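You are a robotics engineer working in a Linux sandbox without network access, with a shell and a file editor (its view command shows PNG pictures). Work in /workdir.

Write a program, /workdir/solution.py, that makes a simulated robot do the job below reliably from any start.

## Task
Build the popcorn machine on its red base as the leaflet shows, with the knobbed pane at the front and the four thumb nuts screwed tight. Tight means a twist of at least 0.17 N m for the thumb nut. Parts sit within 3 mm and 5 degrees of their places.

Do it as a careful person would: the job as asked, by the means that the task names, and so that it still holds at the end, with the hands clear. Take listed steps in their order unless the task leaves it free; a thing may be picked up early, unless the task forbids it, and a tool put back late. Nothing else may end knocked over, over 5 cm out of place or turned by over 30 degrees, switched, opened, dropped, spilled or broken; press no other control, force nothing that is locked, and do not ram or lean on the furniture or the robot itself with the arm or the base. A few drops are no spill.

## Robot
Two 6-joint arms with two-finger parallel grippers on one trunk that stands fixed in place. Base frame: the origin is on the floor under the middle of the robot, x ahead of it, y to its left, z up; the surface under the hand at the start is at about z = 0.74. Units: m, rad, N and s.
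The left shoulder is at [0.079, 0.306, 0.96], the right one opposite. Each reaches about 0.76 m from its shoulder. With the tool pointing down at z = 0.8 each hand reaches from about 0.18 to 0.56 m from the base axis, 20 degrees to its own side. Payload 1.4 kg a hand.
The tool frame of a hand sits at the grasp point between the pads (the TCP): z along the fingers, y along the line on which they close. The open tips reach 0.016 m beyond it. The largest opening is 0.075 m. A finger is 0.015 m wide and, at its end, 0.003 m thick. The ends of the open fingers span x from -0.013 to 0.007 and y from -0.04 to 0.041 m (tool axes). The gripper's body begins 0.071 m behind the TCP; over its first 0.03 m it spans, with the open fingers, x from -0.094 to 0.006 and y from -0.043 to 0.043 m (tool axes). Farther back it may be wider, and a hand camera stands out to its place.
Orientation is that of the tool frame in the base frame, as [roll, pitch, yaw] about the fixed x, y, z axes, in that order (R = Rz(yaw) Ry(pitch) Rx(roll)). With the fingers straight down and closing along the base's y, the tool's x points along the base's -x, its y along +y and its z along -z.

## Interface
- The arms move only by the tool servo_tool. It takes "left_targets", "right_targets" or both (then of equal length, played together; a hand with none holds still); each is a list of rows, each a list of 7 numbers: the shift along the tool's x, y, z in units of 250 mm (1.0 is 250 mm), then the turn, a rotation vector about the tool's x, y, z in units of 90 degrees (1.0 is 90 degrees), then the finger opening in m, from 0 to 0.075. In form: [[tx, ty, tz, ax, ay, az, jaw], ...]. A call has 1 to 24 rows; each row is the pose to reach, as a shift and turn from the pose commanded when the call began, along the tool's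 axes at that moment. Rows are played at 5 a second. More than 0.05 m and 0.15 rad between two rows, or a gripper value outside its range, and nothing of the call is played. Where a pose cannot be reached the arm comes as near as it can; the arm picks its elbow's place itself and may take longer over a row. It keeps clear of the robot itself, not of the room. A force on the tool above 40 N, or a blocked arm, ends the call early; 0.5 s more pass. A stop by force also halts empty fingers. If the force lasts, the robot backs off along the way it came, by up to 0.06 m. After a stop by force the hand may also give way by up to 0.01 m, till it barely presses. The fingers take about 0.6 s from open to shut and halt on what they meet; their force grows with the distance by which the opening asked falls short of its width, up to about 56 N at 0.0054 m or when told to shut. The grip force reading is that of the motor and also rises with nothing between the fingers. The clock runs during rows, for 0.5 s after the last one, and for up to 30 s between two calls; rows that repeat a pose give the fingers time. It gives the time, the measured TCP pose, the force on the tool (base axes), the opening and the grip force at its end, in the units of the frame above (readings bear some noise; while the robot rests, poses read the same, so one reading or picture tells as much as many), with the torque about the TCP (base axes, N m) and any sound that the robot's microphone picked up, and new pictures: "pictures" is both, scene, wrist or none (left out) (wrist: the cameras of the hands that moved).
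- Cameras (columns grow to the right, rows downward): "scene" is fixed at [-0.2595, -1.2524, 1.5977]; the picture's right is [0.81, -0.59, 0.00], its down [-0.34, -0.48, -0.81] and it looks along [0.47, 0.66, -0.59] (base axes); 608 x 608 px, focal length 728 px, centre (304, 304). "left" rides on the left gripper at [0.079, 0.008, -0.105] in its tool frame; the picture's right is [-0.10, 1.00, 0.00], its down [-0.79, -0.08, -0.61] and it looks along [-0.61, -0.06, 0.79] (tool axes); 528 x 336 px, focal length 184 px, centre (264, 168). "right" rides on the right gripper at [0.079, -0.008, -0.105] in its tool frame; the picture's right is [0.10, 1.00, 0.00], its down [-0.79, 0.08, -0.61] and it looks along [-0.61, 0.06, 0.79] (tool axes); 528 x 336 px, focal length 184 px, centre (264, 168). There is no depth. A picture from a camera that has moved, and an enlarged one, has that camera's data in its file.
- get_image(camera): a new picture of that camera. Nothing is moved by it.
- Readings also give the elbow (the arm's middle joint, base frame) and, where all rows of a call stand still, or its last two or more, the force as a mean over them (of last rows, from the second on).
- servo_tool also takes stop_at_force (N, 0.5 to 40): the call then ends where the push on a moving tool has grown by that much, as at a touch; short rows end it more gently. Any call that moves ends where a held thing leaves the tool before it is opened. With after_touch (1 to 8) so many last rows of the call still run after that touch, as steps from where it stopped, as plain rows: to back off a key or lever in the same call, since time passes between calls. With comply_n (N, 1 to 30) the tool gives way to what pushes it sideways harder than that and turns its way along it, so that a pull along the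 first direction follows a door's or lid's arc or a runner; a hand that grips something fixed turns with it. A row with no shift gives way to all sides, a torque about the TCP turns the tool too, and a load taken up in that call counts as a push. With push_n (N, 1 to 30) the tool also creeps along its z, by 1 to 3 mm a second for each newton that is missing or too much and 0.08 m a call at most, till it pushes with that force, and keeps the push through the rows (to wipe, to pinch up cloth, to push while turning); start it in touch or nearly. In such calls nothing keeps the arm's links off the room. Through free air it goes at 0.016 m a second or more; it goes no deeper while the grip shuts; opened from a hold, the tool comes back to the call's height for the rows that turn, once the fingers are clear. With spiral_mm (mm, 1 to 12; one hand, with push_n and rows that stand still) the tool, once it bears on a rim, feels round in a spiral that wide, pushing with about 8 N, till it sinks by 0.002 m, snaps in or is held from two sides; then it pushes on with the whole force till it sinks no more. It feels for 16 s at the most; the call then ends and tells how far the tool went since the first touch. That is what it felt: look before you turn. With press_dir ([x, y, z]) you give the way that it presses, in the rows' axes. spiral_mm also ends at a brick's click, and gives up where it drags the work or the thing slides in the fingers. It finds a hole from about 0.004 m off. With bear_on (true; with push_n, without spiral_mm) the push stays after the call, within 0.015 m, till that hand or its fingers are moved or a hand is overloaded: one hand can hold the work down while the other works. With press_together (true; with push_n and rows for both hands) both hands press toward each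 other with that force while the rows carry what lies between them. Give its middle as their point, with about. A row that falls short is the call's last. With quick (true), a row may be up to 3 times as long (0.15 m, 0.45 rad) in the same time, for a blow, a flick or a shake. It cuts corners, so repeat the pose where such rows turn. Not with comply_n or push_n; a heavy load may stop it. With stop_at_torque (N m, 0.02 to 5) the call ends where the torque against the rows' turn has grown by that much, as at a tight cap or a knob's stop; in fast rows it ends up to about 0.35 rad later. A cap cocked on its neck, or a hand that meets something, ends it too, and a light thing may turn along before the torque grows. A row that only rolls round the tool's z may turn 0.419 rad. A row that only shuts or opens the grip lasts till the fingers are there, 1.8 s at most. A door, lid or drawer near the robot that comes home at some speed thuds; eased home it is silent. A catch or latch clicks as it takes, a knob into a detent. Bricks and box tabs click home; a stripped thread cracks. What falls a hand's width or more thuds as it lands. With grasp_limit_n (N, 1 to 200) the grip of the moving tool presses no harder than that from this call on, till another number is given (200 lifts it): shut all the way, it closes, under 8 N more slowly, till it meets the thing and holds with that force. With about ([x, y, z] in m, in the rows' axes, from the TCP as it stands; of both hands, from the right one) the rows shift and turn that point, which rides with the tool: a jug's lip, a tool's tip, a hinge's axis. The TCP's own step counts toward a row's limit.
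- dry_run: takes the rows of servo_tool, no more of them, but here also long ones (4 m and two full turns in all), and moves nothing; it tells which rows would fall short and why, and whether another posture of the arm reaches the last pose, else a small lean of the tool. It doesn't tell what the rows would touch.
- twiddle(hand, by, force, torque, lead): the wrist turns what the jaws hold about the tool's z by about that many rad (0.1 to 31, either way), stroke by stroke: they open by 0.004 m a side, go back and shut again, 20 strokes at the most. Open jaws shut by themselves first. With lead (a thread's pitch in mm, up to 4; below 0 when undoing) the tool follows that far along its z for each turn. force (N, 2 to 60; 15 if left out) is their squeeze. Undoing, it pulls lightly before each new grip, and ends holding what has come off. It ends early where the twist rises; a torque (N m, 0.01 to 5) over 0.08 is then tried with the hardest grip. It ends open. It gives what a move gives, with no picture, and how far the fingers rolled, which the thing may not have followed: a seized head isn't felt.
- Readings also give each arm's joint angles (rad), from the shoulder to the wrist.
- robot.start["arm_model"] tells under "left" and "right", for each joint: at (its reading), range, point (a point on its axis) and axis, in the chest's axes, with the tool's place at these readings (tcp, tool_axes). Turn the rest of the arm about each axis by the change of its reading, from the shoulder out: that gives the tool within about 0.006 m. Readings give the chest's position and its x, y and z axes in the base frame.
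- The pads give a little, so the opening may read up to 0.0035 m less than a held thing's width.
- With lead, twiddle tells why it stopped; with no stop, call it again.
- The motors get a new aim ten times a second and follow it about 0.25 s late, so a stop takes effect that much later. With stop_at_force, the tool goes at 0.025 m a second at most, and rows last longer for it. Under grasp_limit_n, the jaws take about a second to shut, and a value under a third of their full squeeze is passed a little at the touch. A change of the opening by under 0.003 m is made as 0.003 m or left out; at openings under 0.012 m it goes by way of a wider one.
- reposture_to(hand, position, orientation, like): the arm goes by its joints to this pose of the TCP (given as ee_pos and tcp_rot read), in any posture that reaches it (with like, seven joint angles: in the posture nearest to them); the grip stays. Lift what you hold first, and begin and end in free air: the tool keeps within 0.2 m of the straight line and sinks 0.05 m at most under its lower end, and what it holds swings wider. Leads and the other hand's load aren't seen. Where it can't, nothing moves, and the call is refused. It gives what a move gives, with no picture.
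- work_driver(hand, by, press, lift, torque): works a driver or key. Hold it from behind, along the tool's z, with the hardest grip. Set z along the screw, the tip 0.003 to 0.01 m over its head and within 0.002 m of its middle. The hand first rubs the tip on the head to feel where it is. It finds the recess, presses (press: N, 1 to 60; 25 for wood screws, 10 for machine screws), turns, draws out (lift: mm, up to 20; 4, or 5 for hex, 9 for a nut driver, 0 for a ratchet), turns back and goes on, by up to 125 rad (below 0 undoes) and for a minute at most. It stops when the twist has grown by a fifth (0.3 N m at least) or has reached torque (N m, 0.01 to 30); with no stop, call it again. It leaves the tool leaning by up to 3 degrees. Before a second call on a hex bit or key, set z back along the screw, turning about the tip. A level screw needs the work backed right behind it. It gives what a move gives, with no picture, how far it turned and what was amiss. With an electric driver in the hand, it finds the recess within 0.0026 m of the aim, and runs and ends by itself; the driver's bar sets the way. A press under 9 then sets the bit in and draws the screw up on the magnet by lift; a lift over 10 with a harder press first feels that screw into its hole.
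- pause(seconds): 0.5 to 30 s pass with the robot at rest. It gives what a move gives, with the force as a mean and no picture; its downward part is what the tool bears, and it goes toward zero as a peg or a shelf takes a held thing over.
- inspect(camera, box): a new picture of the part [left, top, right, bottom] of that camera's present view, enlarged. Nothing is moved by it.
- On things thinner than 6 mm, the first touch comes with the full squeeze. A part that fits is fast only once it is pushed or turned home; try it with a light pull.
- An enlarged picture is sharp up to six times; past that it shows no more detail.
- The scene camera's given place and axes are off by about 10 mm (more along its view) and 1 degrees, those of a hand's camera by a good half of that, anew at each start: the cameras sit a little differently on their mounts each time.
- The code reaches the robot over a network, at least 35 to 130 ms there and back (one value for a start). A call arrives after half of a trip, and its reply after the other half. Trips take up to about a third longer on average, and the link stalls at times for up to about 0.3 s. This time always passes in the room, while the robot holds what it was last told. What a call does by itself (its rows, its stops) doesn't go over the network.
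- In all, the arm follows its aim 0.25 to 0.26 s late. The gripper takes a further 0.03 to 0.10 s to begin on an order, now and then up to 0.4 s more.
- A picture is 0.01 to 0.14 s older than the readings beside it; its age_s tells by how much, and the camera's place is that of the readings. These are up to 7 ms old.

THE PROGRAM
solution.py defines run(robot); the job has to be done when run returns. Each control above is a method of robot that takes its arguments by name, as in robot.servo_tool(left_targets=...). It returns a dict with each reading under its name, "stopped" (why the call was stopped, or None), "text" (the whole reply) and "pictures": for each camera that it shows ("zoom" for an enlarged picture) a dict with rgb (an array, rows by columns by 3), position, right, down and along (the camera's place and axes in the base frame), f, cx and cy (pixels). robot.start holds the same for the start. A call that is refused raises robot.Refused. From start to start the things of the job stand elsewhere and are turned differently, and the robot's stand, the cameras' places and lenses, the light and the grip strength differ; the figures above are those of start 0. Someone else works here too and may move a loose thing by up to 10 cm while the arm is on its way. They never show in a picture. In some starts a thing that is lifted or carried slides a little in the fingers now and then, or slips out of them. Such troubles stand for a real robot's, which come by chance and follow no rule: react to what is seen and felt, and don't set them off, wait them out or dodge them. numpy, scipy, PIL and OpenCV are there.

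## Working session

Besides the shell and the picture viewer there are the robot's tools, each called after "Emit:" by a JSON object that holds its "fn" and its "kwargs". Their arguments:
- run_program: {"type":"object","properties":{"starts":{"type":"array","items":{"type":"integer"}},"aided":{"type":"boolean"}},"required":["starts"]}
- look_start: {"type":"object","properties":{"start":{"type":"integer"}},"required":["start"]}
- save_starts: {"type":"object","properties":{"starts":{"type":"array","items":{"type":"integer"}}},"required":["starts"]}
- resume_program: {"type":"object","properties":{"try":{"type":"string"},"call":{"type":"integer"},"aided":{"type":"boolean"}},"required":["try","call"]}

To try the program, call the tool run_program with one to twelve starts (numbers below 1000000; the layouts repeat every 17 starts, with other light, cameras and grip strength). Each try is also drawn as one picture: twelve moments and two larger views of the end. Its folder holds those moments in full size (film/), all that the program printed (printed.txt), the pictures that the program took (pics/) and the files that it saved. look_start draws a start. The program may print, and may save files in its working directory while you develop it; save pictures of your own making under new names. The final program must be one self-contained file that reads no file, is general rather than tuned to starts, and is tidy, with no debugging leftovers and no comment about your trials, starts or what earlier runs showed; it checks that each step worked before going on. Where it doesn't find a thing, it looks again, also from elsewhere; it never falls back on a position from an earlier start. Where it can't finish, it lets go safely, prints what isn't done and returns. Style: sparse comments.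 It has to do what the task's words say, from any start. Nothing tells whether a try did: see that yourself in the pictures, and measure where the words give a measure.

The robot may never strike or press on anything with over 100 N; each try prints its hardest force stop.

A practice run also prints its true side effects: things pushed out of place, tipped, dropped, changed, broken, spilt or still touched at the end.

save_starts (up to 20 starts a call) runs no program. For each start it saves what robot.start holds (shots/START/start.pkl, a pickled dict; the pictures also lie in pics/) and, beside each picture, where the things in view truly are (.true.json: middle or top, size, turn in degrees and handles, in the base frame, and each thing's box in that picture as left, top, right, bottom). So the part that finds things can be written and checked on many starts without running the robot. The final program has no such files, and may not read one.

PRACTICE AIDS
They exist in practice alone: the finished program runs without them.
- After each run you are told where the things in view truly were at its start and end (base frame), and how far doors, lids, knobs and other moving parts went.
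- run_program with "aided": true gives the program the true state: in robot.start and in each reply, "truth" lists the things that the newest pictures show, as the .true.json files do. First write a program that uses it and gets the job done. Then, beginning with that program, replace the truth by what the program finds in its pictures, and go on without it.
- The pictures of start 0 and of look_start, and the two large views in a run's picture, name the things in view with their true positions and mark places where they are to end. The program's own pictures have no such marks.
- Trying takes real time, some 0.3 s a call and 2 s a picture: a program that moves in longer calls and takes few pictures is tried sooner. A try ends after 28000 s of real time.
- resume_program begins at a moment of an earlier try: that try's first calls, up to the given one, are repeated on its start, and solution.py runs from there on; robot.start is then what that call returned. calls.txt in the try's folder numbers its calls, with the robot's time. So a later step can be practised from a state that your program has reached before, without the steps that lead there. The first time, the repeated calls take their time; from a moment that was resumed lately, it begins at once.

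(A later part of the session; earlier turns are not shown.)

View /workdir/tmp/a.png

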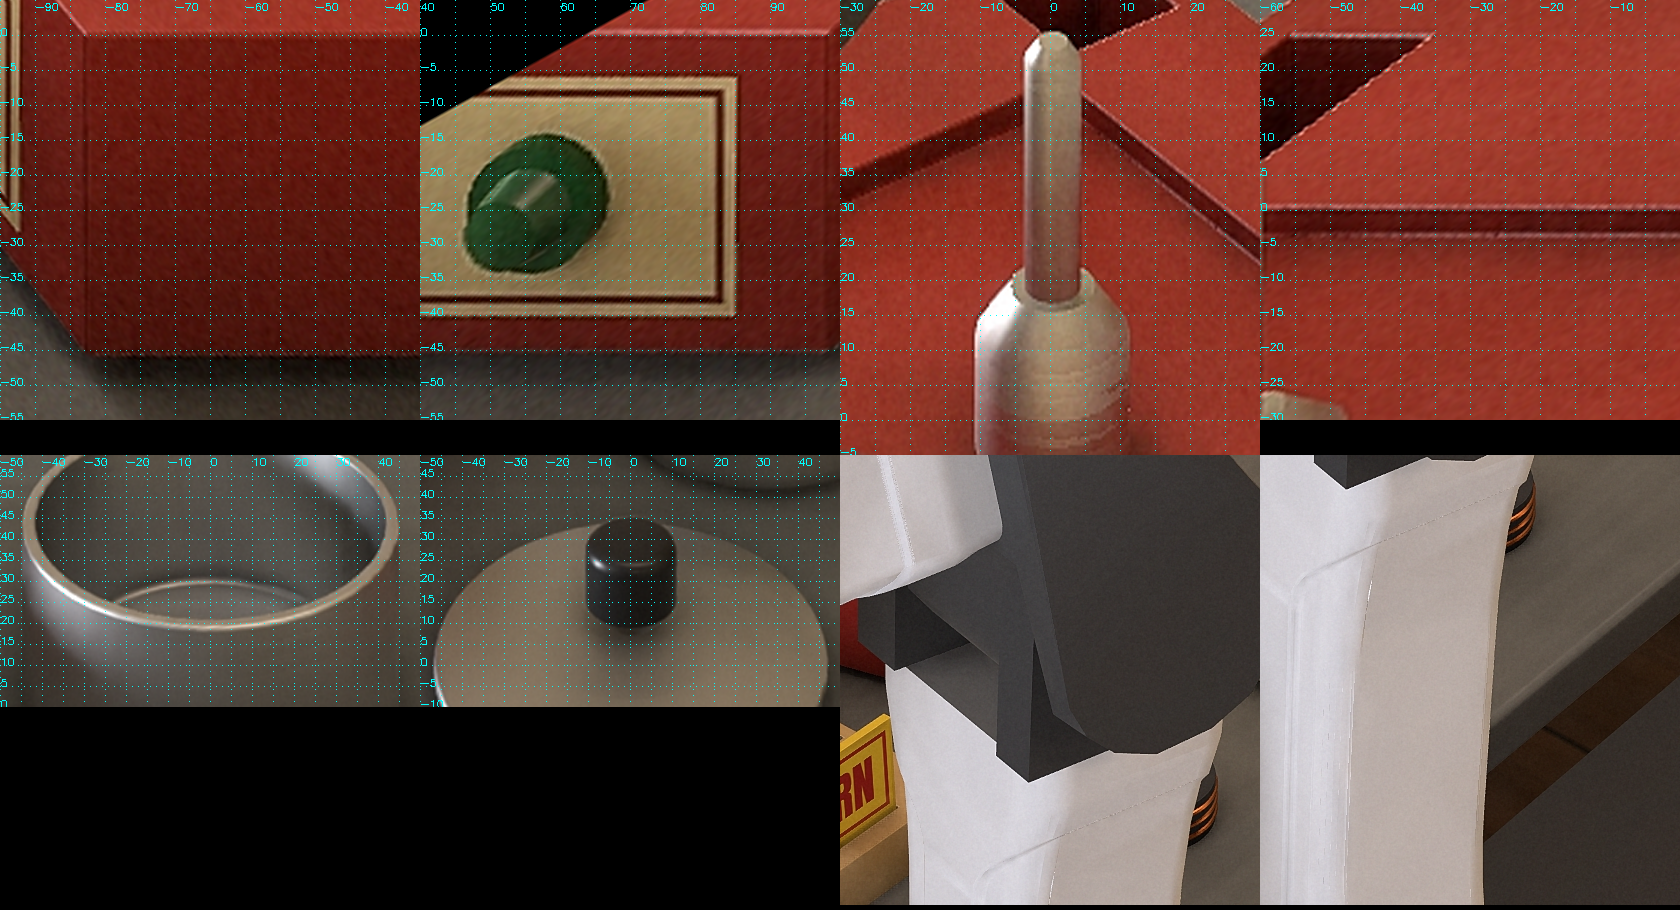

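View /workdir/tmp/b.png

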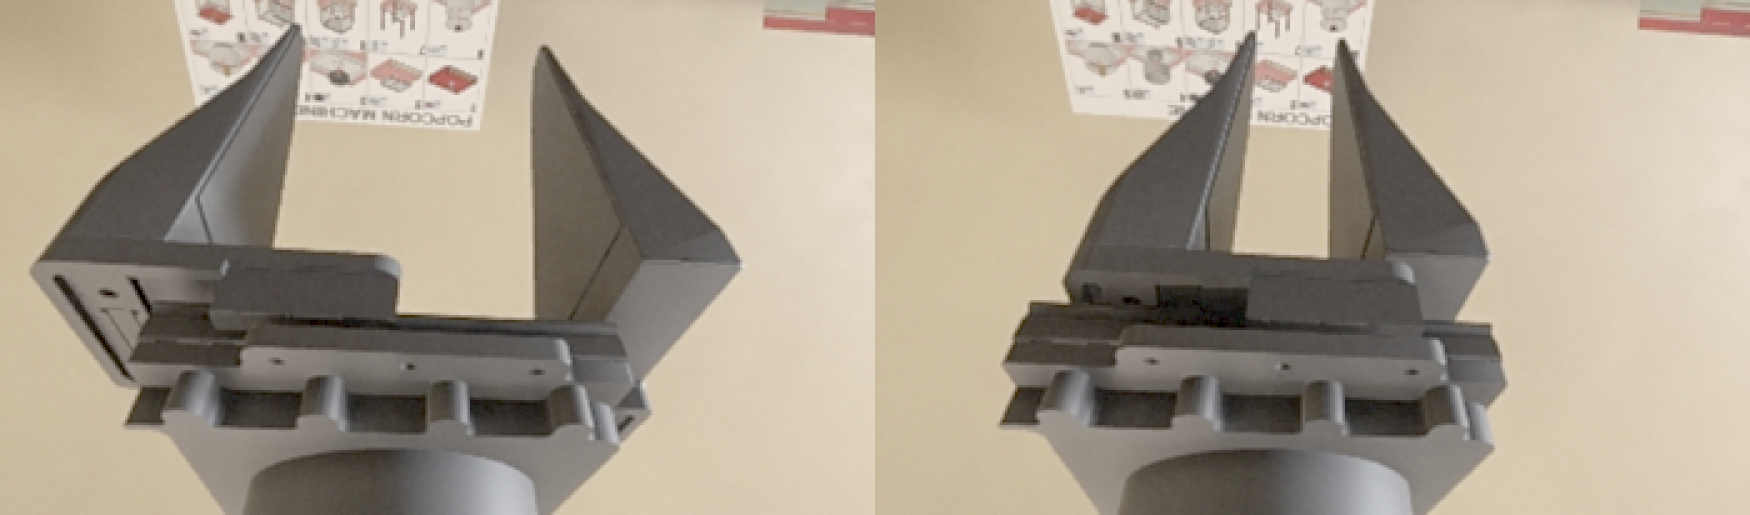

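```bash
cd /workdir; ls -la . dev runs; wc -l dev/*.py
```

```text
.:
total 40
drwxr-xr-x  8 agent agent 4096 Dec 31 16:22 .
drwxr-xr-x 22 root  root  4096 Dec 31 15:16 ..
drwxr-xr-x  3 agent agent 4096 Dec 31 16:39 dev
drwxr-xr-x  2 agent agent 4096 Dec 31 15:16 pics
drwxr-xr-x 11 agent agent 4096 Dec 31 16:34 runs
drwxr-xr-x 19 agent agent 4096 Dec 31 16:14 shots
-rw-r--r--  1 agent agent 1501 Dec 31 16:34 solution.py
drwxr-xr-x  3 agent agent 4096 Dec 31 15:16 start0
drwxr-xr-x  2 agent agent 4096 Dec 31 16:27 tmp

dev:
total 60
drwxr-xr-x 3 agent agent 4096 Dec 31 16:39 .
drwxr-xr-x 8 agent agent 4096 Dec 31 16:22 ..
drwxr-xr-x 2 agent agent 4096 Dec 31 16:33 __pycache__
-rw-r--r-- 1 agent agent 4344 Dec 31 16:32 kin.py
-rw-r--r-- 1 agent agent 3468 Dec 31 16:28 pshapes.py
-rw-r--r-- 1 agent agent 1348 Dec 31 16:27 t1.py
-rw-r--r-- 1 agent agent 2921 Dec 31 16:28 t2.py
-rw-r--r-- 1 agent agent 1488 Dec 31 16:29 t3.py
-rw-r--r-- 1 agent agent  839 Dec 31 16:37 t4.py
-rw-r--r-- 1 agent agent 2442 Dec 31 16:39 t5.py
-rw-r--r-- 1 agent agent  593 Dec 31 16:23 util.py
-rw-r--r-- 1 agent agent 8257 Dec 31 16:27 vis.py

runs:
total 44
drwxr-xr-x 11 agent agent 4096 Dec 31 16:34 .
drwxr-xr-x  8 agent agent 4096 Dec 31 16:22 ..
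drwxr-xr-x  4 agent agent 4096 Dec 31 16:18 002_start6
drwxr-xr-x  4 agent agent 4096 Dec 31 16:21 003_start6
drwxr-xr-x  4 agent agent 4096 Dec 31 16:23 004_start0
drwxr-xr-x  4 agent agent 4096 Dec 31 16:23 004_start12
drwxr-xr-x  4 agent agent 4096 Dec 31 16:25 005_start6
drwxr-xr-x  4 agent agent 4096 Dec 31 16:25 005_start8
drwxr-xr-x  4 agent agent 4096 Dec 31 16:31 006_start6
drwxr-xr-x  4 agent agent 4096 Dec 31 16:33 007_start3
drwxr-xr-x  4 agent agent 4096 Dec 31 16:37 008_start3
   82 dev/kin.py
   60 dev/pshapes.py
   27 dev/t1.py
   48 dev/t2.py
   30 dev/t3.py
   12 dev/t4.py
   41 dev/t5.py
   10 dev/util.py
  145 dev/vis.py
  455 total
```

```bash
cd /workdir; cat dev/kin.py dev/vis.py dev/pshapes.py dev/util.py
```

```text
import numpy as np
from scipy.spatial.transform import Rotation as Ro
np.set_printoptions(precision=4,suppress=True,linewidth=170)
def Rz(a): c,s=np.cos(a),np.sin(a); return np.array([[c,-s,0],[s,c,0],[0,0,1.]])
def Ry(a): c,s=np.cos(a),np.sin(a); return np.array([[c,0,s],[0,1.,0],[-s,0,c]])
def Rx(a): c,s=np.cos(a),np.sin(a); return np.array([[1.,0,0],[0,c,-s],[0,s,c]])
def pose(p=(0,0,0),R=None):
    T=np.eye(4); T[:3,3]=p
    if R is not None: T[:3,:3]=R
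    return T
def inv(T): return pose(-T[:3,:3].T@T[:3,3],T[:3,:3].T)
def rv(R): return Ro.from_matrix(R).as_rotvec()
def rm(v): return Ro.from_rotvec(v).as_matrix()
DOWN=np.diag([-1.,1,-1])
# q: right-arm sign convention, q5 measured from straight
LO=np.array([-2.583,-1.536,0.035,-1.536,-1.536,-2.059]); HI=np.array([2.583,2.059,3.054,1.536,1.536,2.059])
def side(h): return 1 if h=='left' else -1
def qread(r,h):
    a=r[h+'_joint angles']; s=-side(h)
    return np.array([s*a[0],a[1],a[3],a[4],s*(a[5]-np.pi/2),s*a[6]])
def qlike(q,h):
    s=-side(h); return [s*q[0],q[1],0,q[2],q[3],s*q[4]+np.pi/2,s*q[5]]
def chain(q,h):
    T=pose((0.06,0.3*side(h),0.96),Rz(q[0])); o=[T]
    for p,R in (((0.02,0,0),Ry(q[1])),((0,0,0.264),Ry(q[2])),((-0.06,0,0.245),Ry(q[3])),((0,0,0.074),Rx(q[4])),((0,0,0),Rz(q[5])),((0.044,0,0.1663),None)):
        T=T@pose(p,R); o.append(T)
    return o
def fk(q,h): return chain(q,h)[-1]
def ik(T,h):
    R=T[:3,:3]; w=T[:3,3]-R@[0.044,0,0.1663]-[0.06,0.3*side(h),0.96]
    q1=np.arctan2(w[1],w[0]); M=Rz(-q1)@R
    q5=-np.arcsin(np.clip(M[1,2],-1,1)); p=np.arctan2(M[0,2],M[2,2])%(2*np.pi); q6=np.arctan2(M[1,0],M[1,1])
    r=np.hypot(w[0],w[1])-0.02-0.074*np.sin(p); z=w[2]-0.074*np.cos(p)
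    a,b=0.264,np.hypot(0.06,0.245); d=np.hypot(r,z)
    c=(d*d-a*a-b*b)/(2*a*b); bend=np.arccos(np.clip(c,-1,1))
    q2=np.arctan2(r,z)-np.arctan2(b*np.sin(bend),a+b*np.cos(bend)); q3=bend+np.arctan2(0.06,0.245)
    q=np.array([q1,q2,q3,p-q2-q3,q5,q6])
    return q,min((q-LO).min(),(HI-q).min(),(a+b-d)*10)
def tread(r,h): return pose(r[h+'_ee_pos'],Ro.from_euler('xyz',r[h+'_tcp_rot']).as_matrix())
class Arm:
    def __init__(s,robot,h,log=None):
        s.r=robot;s.h=h;s.cmd=tread(robot.start,h);s.jaw=0.075;s.last=robot.start;s.log=log
    def T(s): return tread(s.last,s.h)
    def rows(s,Ts,jaw=None,**kw):
        if jaw is not None: s.jaw=jaw
        rows=[]
        for T in Ts:
            D=inv(s.cmd)@T
            rows.append([*map(float,D[:3,3]/0.25),*map(float,rv(D[:3,:3])/(np.pi/2)),float(s.jaw)])
        s.last=s.r.servo_tool(**{s.h+'_targets':rows},**kw)
        s.cmd=Ts[-1].copy()
        if s.log is not None: s.log.append((s.h,s.cmd.copy(),{k:v for k,v in s.last.items() if k!='pictures'}))
        return s.last
    def line(s,T,step=0.04,ang=0.12,hold=1,**kw):
        A=s.cmd;w=rv(A[:3,:3].T@T[:3,:3]);d=T[:3,3]-A[:3,3]
        n=max(1,int(np.ceil(max(np.linalg.norm(d)/step,np.linalg.norm(w)/ang))))
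        Ts=[pose(A[:3,3]+d*k/n,A[:3,:3]@rm(w*k/n)) for k in range(1,n+1)]+[T]*hold
        while Ts:
            r=s.rows(Ts[:16],**kw);Ts=Ts[16:]
            if r['stopped']: break
        return r
    def jump(s,T):
        s.last=s.r.reposture_to(hand=s.h,position=list(map(float,T[:3,3])),orientation=list(map(float,Ro.from_matrix(T[:3,:3]).as_euler('xyz'))),like=list(map(float,qlike(ik(T,s.h)[0],s.h))))
        s.cmd=T.copy()
        if s.log is not None: s.log.append((s.h,s.cmd.copy(),{k:v for k,v in s.last.items() if k!='pictures'}))
        return s.last
def tool(p,yaw=0,pitch=0,roll=0):
    return pose(p,Rz(yaw)@Ry(-pitch)@DOWN@Rz(roll))
def proj(p,X):
    d=np.asarray(X)-p['position']; z=d@p['along']
    return np.stack([p['cx']+p['f']*(d@p['right'])/z,p['cy']+p['f']*(d@p['down'])/z],-1)
def zoom_at(robot,cam,p,X,z):
    H,W=p['rgb'].shape[:2]; u,v=proj(p,X); w,h=W/z,H/z
    l=np.clip(u-w/2,0,W-w); t=np.clip(v-h/2,0,H-h)
    return robot.inspect(camera=cam,box=[float(l),float(t),float(l+w),float(t+h)])['pictures']['zoom']
def look(X,dist,yaw=0,pitch=0,roll=0,off=0.3):
    T=tool((0,0,0),yaw,pitch,roll); R=T[:3,:3]
    d=R@np.array([-np.sin(off),0,np.cos(off)])
    return pose(np.array(X)-d*dist-R@[0.079,0,-0.105],R)
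def jacobian(q,h):
    c=chain(q,h); A=np.array([c[j][:3,a] for j,a in enumerate([2,1,1,1,0,2])])
    return np.vstack([np.cross(A,c[-1][:3,3]-np.array([t[:3,3] for t in c[:6]])).T,A.T])
from kin import *
import cv2
class Shape:
    def __init__(s): s.lines=[]; s.cones=[]; s.solids=[]
    def line(s,a,b,w=1): s.lines.append([*a,*b,w]); return s
    def loop(s,pts,w=1):
        for a,b in zip(pts,list(pts[1:])+[pts[0]]): s.line(a,b,w)
        return s
    def rect(s,a,b,z,c=(0,0),w=1): return s.loop([(c[0]+i*a/2,c[1]+j*b/2,z) for i,j in((1,1),(-1,1),(-1,-1),(1,-1))],w)
    def ring(s,d,z,c=(0,0),w=1):
        t=np.arange(48)*np.pi/24; r=d/2*1.0014
        return s.loop(np.c_[c[0]+r*np.cos(t),c[1]+r*np.sin(t),0*t+z],w)
    def block(s,a,b,z0,z1,c=(0,0)):
        s.solids.append(np.array([[1,0,0,c[0]+a/2],[-1,0,0,a/2-c[0]],[0,1,0,c[1]+b/2],[0,-1,0,b/2-c[1]],[0,0,1,z1],[0,0,-1,-z0]],float)); return s
    def box(s,a,b,z0,z1,c=(0,0),w=1,foot=True):
        s.block(a,b,z0,z1,c).rect(a,b,z1,c,w)
        if foot: s.rect(a,b,z0,c,w)
        for i in(-1,1):
            for j in(-1,1): s.line((c[0]+i*a/2,c[1]+j*b/2,z0),(c[0]+i*a/2,c[1]+j*b/2,z1),w)
        return s
    def cone(s,d0,z0,d1,z1,c=(0,0),w=1):
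        if w: s.cones.append((c[0],c[1],d0/2,z0,d1/2,z1,w))
        t=np.arange(24)*np.pi/12; k=(d0-d1)/2/(z1-z0); n=np.c_[np.cos(t),np.sin(t),0*t+k]
        P=np.c_[n,n[:,:2]@c+d0/2*0.991+k*z0]/np.hypot(1,k)
        s.solids.append(np.vstack([P,[0,0,1,z1],[0,0,-1,-z0]])); return s
    def segments(s,eye):
        L=list(s.lines)
        for x,y,r0,z0,r1,z1,w in s.cones:
            d=np.hypot(eye[0]-x,eye[1]-y); r=r0+(r1-r0)*(eye[2]-z0)/(z1-z0)
            for sg in(-1,1):
                a=np.arctan2(eye[1]-y,eye[0]-x)+sg*np.arccos(np.clip(r/d,-1,1)); c,n=np.cos(a),np.sin(a)
                L.append([x+r0*c,y+r0*n,z0,x+r1*c,y+r1*n,z1,w*(abs(r)<d)])
        return np.array(L,float)
def app(T,X): return np.asarray(X)@T[:3,:3].T+T[:3,3]
def hidden(X,eye,solids,grow):
    out=np.zeros(len(X),bool); D=eye-X
    for P in solids:
        a=P[:,3]+grow-X@P[:,:3].T; b=D@P[:,:3].T; b[np.abs(b)<1e-9]=1e-9; t=a/b
        out|=np.where(b<0,t,0).max(1).clip(0)<np.where(b>0,t,1).min(1).clip(None,1)
    return out
class Pic:
    def __init__(s,p,T=None):
        s.rgb=p['rgb']; s.f=p['f']; s.c=np.array([p['cx'],p['cy']])-0.5
        s.T=T if T is not None else pose(p['position'],Ro.from_matrix(np.c_[p['right'],p['down'],p['along']]).as_matrix())
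        s.img=cv2.GaussianBlur(s.rgb.astype(np.float32),(0,0),0.7); s.H,s.W=s.rgb.shape[:2]
    def proj(s,X):
        Y=app(inv(s.T),X); return s.c+s.f*Y[...,:2]/np.maximum(Y[...,2:],1e-3)
    def ray(s,uv):
        uv=np.asarray(uv,float); d=np.concatenate([(uv-s.c)/s.f,np.ones(uv.shape[:-1]+(1,))],-1); return d@s.T[:3,:3].T
    def onplane(s,uv,z):
        d=s.ray(uv); return s.T[:3,3]+d*((z-s.T[2,3])/d[...,2:])
def samples(sh,T,pic,occ=(),gap=5):
    eye=app(inv(T),pic.T[:3,3]); S=sh.segments(eye); C=inv(pic.T)@T
    a,b=pic.proj(app(T,S[:,:3])),pic.proj(app(T,S[:,3:6]))
    n=np.minimum(np.linalg.norm(b-a,axis=1),3000)*(S[:,6]>0)*(app(C,S[:,:3])[:,2]>0.01)*(app(C,S[:,3:6])[:,2]>0.01)/gap
    cum=np.r_[0,np.cumsum(n)]; k=np.arange(0.5,cum[-1]); i=np.searchsorted(cum,k)-1; t=(k-cum[i])/n[i]
    X=S[i,:3]+t[:,None]*(S[i,3:6]-S[i,:3]); uv=pic.proj(app(T,X))
    ok=(uv>3).all(1)&(uv[:,0]<pic.W-4)&(uv[:,1]<pic.H-4)
    ok[ok]=~hidden(X[ok],eye,sh.solids,-0.00012)
    for o,To,grow in occ:
        M=inv(To)@T; ok[ok]=~hidden(app(M,X[ok]),app(M,eye),o.solids,grow)
    i,t,X,uv=i[ok],t[ok],X[ok],uv[ok]; d=(b-a)[i]; d/=np.linalg.norm(d,axis=1,keepdims=True)
    return dict(X=X,uv=uv,n=np.c_[-d[:,1],d[:,0]],w=S[i,6],i=i,t=t)
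def candidates(pic,uv,n,R,K=6):
    s=np.arange(-R-1,R+2); t=np.c_[n[:,1],-n[:,0]]; prof=0
    for o in(-1.5,0,1.5):
        P=((uv+o*t)[:,None]+s[None,:,None]*n[:,None]).astype(np.float32)
        prof=prof+cv2.remap(pic.img,P[...,0],P[...,1],cv2.INTER_LINEAR,borderMode=cv2.BORDER_REPLICATE)/3
    g=np.linalg.norm(prof[:,2:]-prof[:,:-2],axis=2)/2
    l,m,r=g[:,:-2],g[:,1:-1],g[:,2:]; pk=np.where((m>l)&(m>=r),m,0)
    pos=s[2:-2]+0.5*(l-r)/np.minimum(l+r-2*m,-1e-6)
    k=np.argsort(-pk,1)[:,:K]; g=np.take_along_axis(pk,k,1)
    return np.take_along_axis(pos,k,1).clip(-R,R),g**2/(g**2+25)*(1+g/100)
def jac(pic,T,X,n):
    W=app(T,X); Y=app(inv(pic.T),W); z=Y[:,2]
    g=np.c_[n,-(n*Y[:,:2]).sum(1)/z]*(pic.f/z)[:,None]@pic.T[:3,:3].T
    return np.c_[g,np.cross(W-T[:3,3],g)]
def nudge(T,d): return pose(T[:3,3]+d[:3],rm(d[3:])@T[:3,:3])
def diff(A,B): return np.r_[A[:3,3]-B[:3,3],rv(A[:3,:3]@B[:3,:3].T)]
def soft(res,q,sig):
    w=q*np.exp(-0.5*(res/sig)**2); tot=w.sum(1)
    return (w*res).sum(1)/(tot+1e-9),tot/(tot+0.25)
def refine(sh,T,pics,occ,T0,sd,ranges=(12,5,3)):
    P=np.diag(1/np.asarray(sd,float)**2)
    for R in ranges:
        J,C,Q,W=[],[],[],[]
        for p in pics:
            s=samples(sh,T,p,occ)
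            if len(s['X']):
                c,q=candidates(p,s['uv'],s['n'],R+2); J.append(jac(p,T,s['X'],s['n'])); C.append(c); Q.append(q); W.append(s['w'])
        if not J: return T,0,P
        J,C,Q,W=map(np.concatenate,(J,C,Q,W)); d=np.zeros(6); e=diff(T0,T)
        for sig in np.geomspace(R/2,max(R/6,0.6),8):
            r,w=soft(C-(J@d)[:,None],Q,sig); w=w*W/(4*max(sig,0.7)**2)
            H=J.T@(J*w[:,None])+P; d=d+np.linalg.solve(H,J.T@(w*r)+P@(e-d))
        T=nudge(T,d)
    hit=(Q.clip(0,1)*np.exp(-0.5*((C-(J@d)[:,None])/0.8)**2)).max(1)
    return T,(hit*W).sum()/(W.sum()+5),H
def shifts(sh,T,pic,occ,R,top=3):
    s=samples(sh,T,pic,occ)
    if len(s['X'])<8: return []
    if not hasattr(pic,'ori'):
        gx,gy=cv2.Sobel(pic.img,-1,1,0)/8,cv2.Sobel(pic.img,-1,0,1)/8
        a,b,c=(gx*gx).sum(2),(gx*gy).sum(2),(gy*gy).sum(2); k=1/(a+c+60)
        pic.ori=cv2.GaussianBlur(np.dstack([(a-c)*k,2*b*k]),(0,0),2)
    O=np.pad(pic.ori,((R,R),(R,R),(0,0))); acc=0
    for (u,v),(x,y),w in zip(s['uv'].round().astype(int),s['n'],s['w']):
        acc=acc+O[v:v+2*R+1,u:u+2*R+1]@np.float32([w*(x*x-y*y),w*2*x*y])
    acc=np.float32(acc); v,u=np.nonzero(acc==cv2.dilate(acc,np.ones((7,7)))); k=np.argsort(-acc[v,u])[:top]; out=[]
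    X=app(T,s['X'].mean(0)); c=pic.proj(X); a=pic.ray(c); a/=np.linalg.norm(a)
    for j in k:
        b=pic.ray(c+[u[j]-R,v[j]-R]); M=rm(np.cross(a,b/np.linalg.norm(b))); e=pic.T[:3,3]
        out.append(pose(e-M@e,M)@T)
    return out
def locate(sh,T0,pics,occ,sd,R=40):
    return max((refine(sh,T,pics,occ,T0,sd) for T in shifts(sh,T0,pics[0],occ,R)+[T0]),key=lambda r:r[1])
def draw(pic,items,occ=(),z=1):
    im=cv2.resize(pic.rgb,None,fx=z,fy=z,interpolation=cv2.INTER_CUBIC)
    for sh,T in items:
        for u,v in samples(sh,T,pic,occ,4)['uv']: cv2.circle(im,(int(((u+.5)*z-.5)*16),int(((v+.5)*z-.5)*16)),10,(0,255,255),-1,cv2.LINE_AA,4)
    return im
def fitdims(make,par,obs,iters=4,R=(8,5,3,3),free=None,verbose=True):
    """obs: list of [T, pics, occ, sd]; every T is free under its prior"""
    par=dict(par); keys=free or list(par); T0=[o[0].copy() for o in obs]
    for Rr in R:
        sh=make(**par); alt=[make(**{**par,k:par[k]+0.1}) for k in keys]; B=[]
        for m,(T,pics,occ,sd) in enumerate(obs):
            for p in pics:
                s=samples(sh,T,p,occ,3)
                if not len(s['X']): continue
                c,q=candidates(p,s['uv'],s['n'],Rr+2); J=np.zeros((len(c),len(keys)+6*len(obs))); eye=app(inv(T),p.T[:3,3])
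                J[:,len(keys)+6*m:len(keys)+6*m+6]=jac(p,T,s['X'],s['n'])
                for k,a in enumerate(alt):
                    S=a.segments(eye)[s['i']]; X=S[:,:3]+s['t'][:,None]*(S[:,3:6]-S[:,:3])
                    J[:,k]=((p.proj(app(T,X))-s['uv'])*s['n']).sum(1)/0.1
                B.append((J,c,q))
        J,C,Q=map(np.concatenate,zip(*B)); d=np.zeros(J.shape[1])
        P=np.diag(1/np.concatenate([[3.]*len(keys)]+[o[3] for o in obs])**2); e=np.concatenate([[0]*len(keys)]+[diff(a,o[0]) for a,o in zip(T0,obs)])
        for sig in np.geomspace(Rr/2,max(Rr/6,0.6),10):
            r,w=soft(C-(J@d)[:,None],Q,sig); w=w/(4*max(sig,0.7)**2); H=J.T@(J*w[:,None])+P; d+=np.linalg.solve(H,J.T@(w*r)+P@(e-d))
        for k,key in enumerate(keys): par[key]+=d[k]
        for m,o in enumerate(obs): o[0]=nudge(o[0],d[len(keys)+6*m:len(keys)+6*m+6])
    sd=np.sqrt(np.diag(np.linalg.inv(H)))
    if verbose: print(' '.join('%s=%.2f(%.2f)'%(k,par[k],s) for k,s in zip(keys,sd)))
    return par
from vis import *
import inspect
m=1e-3
def base(a=196,b=166,h=44,sx=160,sy=130,s=20.4,ra=130,rb=100,top=104,d1=22,d2=8,z1=56,z2=64,la=170,l0=5,l1=39,rd=4,d3=12):
    S=Shape().box(a*m,b*m,0,h*m)
    for i in(-1,1):
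        for j in(-1,1): S.rect(s*m,s*m,h*m,(i*sx*m/2,j*sy*m/2))
    S.rect(ra*m,rb*m,h*m)
    S.loop([(x*la*m/2,-b*m/2-0.0003,z*m) for x,z in((1,l0),(1,l1),(-1,l1),(-1,l0))])
    S.cone(d1*m,h*m,d1*m,z1*m).cone(d1*m,z1*m,d3*m,z2*m).cone(d2*m,z2*m,d2*m,(top-4)*m).cone(d2*m,(top-3)*m,4*m,top*m).ring(4*m,top*m)
    return S
def pan(a=128,b=98,h=20,ia=122,ib=92,d=26,t=2):
    S=Shape().rect(a*m,b*m,h*m).rect(ia*m,ib*m,h*m).rect(a*m,b*m,0).ring(d*m,t*m).block(a*m,b*m,0,t*m)
    for i in(-1,1):
        S.block(3*m,b*m,0,h*m,(i*(a-3)*m/2,0)).block(a*m,3*m,0,h*m,(0,i*(b-3)*m/2))
        for j in(-1,1): S.line((i*a*m/2,j*b*m/2,0),(i*a*m/2,j*b*m/2,h*m))
    return S
def heater(d=50,h=22,i=23,d2=51):
    return Shape().cone(d*m,0,d*m,h*m,w=0).cone(d2*m,4*m,d2*m,18*m).ring(d*m,h*m).ring(i*m,h*m).ring(d*m,0)
def pot(d=88,h=48,i=82,hole=9,t=3,db=88):
    S=Shape().ring(d*m,h*m).ring(i*m,h*m).ring(db*m,0).ring(hole*m,t*m).cone(d*m,0,d*m,t*m,w=0)
    S.cones.append((0,0,d*m/2,0,d*m/2,h*m,1))
    for k in range(16):
        R=Rz(k*np.pi/8);P=Shape().block(1.5*m,16.5*m,0,(h-.3)*m,(0.0422,0)).solids[0];S.solids.append(np.c_[P[:,:3]@R.T,P[:,3]])
    return S
def stirrer(d=18,h=34,i=9,r=36,t=3,z0=1,z1=8):
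    S=Shape().cone(d*m,0,d*m,h*m).ring(d*m,h*m).ring(i*m,h*m).ring(d*m,0)
    for k in range(3):
        R=Rz(k*2*np.pi/3);B=Shape().box((r-9)*m,t*m,z0*m,z1*m,((r+9)*m/2,0))
        S.solids+=[np.c_[P[:,:3]@R.T,P[:,3]] for P in B.solids];S.lines+=[[*R@l[:3],*R@l[3:6],l[6]] for l in B.lines]
    return S
def lid(d=92,z=7,k=20,h=31,z0=14,kt=18,zt=30):
    return Shape().ring(d*m,z*m).cone(d*m,(z-1)*m,d*m,z*m,w=0).cone(d*m,z*m,k*m,z0*m,w=0).cone(k*m,z0*m,k*m,(h-3)*m).ring(k*m,z0*m).ring(kt*m,zt*m)
def roof(a=202,b=172,t=6,sx=160,sy=130,hd=8,cd=42,cy=30,ha=118,hb=14,hy=-10,h=28,sa=111,sb=5):
    S=Shape().block(a*m,b*m,0,t*m)
    for z in(0,t*m):
        for i in(-1,1):
            S.line((i*a*m/2,(9-b/2)*m,z),(i*a*m/2,(b/2-9)*m,z)).line(((9-a/2)*m,i*b*m/2,z),((a/2-9)*m,i*b*m/2,z))
    for i in(-1,1):
        for j in(-1,1): S.ring(hd*m,t*m,(i*sx*m/2,j*sy*m/2))
    return S.ring(cd*m,t*m,(0,cy*m)).box(ha*m,hb*m,t*m,h*m,(0,hy*m)).rect(sa*m,sb*m,h*m,(0,hy*m))
def post(a=20,h=156,g=5,gd=5,top=174,d=6,z0=20):
    S=Shape()
    for k in range(4):
        R=Rz(k*np.pi/2);P=[(a/2,g/2),(a/2,a/2),(g/2,a/2)]
        for x,y in P: S.line(R@[x*m,y*m,z0*m],R@[x*m,y*m,h*m])
        O=[(a/2-gd,-g/2),(a/2-gd,g/2)]+P+[(g/2,a/2-gd)]
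        for p,q in zip(O,O[1:]): S.line(R@[p[0]*m,p[1]*m,h*m],R@[q[0]*m,q[1]*m,h*m])
    return S.block(a*m,a*m,0,h*m).cone(d*m,h*m,d*m,(top-2)*m).ring((d-2)*m,top*m)
def pane(a=148,t=3,h=129,s=10,s2=13,z0=20):
    S=Shape().box(a*m,t*m,(h-s)*m,h*m)
    for i in(-1,1): S.line((i*a*m/2,0,z0*m),(i*a*m/2,0,(h-s)*m))
    return S
def sign(a=110,t=4,h=62,z0=12):
    return Shape().box(a*m,t*m,z0*m,h*m,foot=False)
def nut(d=24,h=12,d2=24,h2=13):
    return Shape().cone(d*m,0,d*m,h*m).ring(d*m,0).ring(d2*m,h*m)
def cup(d=41,h=42,i=35,f=52,f0=16,f1=19,db=41,d0=38):
    return Shape().cone(d*m,f1*m,d*m,h*m).ring(d*m,h*m).ring(i*m,h*m).cone(f*m,f0*m,f*m,f1*m,w=0).ring(f*m,f1*m).ring(f*m,f0*m).cone(d0*m,0,db*m,f0*m).ring(d0*m,0)
def defaults(f): return {k:v.default for k,v in inspect.signature(f).parameters.items()}
import cv2,numpy as np,pickle,glob
def mont(ims,cols,name,labels=None,size=None):
    ims=[np.ascontiguousarray(i) for i in ims]
    if size: ims=[cv2.resize(i,size,interpolation=cv2.INTER_AREA) for i in ims]
    h=max(i.shape[0] for i in ims);w=max(i.shape[1] for i in ims)
    rows=(len(ims)+cols-1)//cols;M=np.zeros((rows*h,cols*w,3),np.uint8)
    for k,i in enumerate(ims):
        y,x=k//cols*h,k%cols*w;M[y:y+i.shape[0],x:x+i.shape[1]]=i
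        if labels: cv2.putText(M,str(labels[k]),(x+4,y+16),0,0.5,(255,255,0),1,cv2.LINE_AA)
    cv2.imwrite('/workdir/tmp/'+name+'.png',M[:,:,::-1])
```

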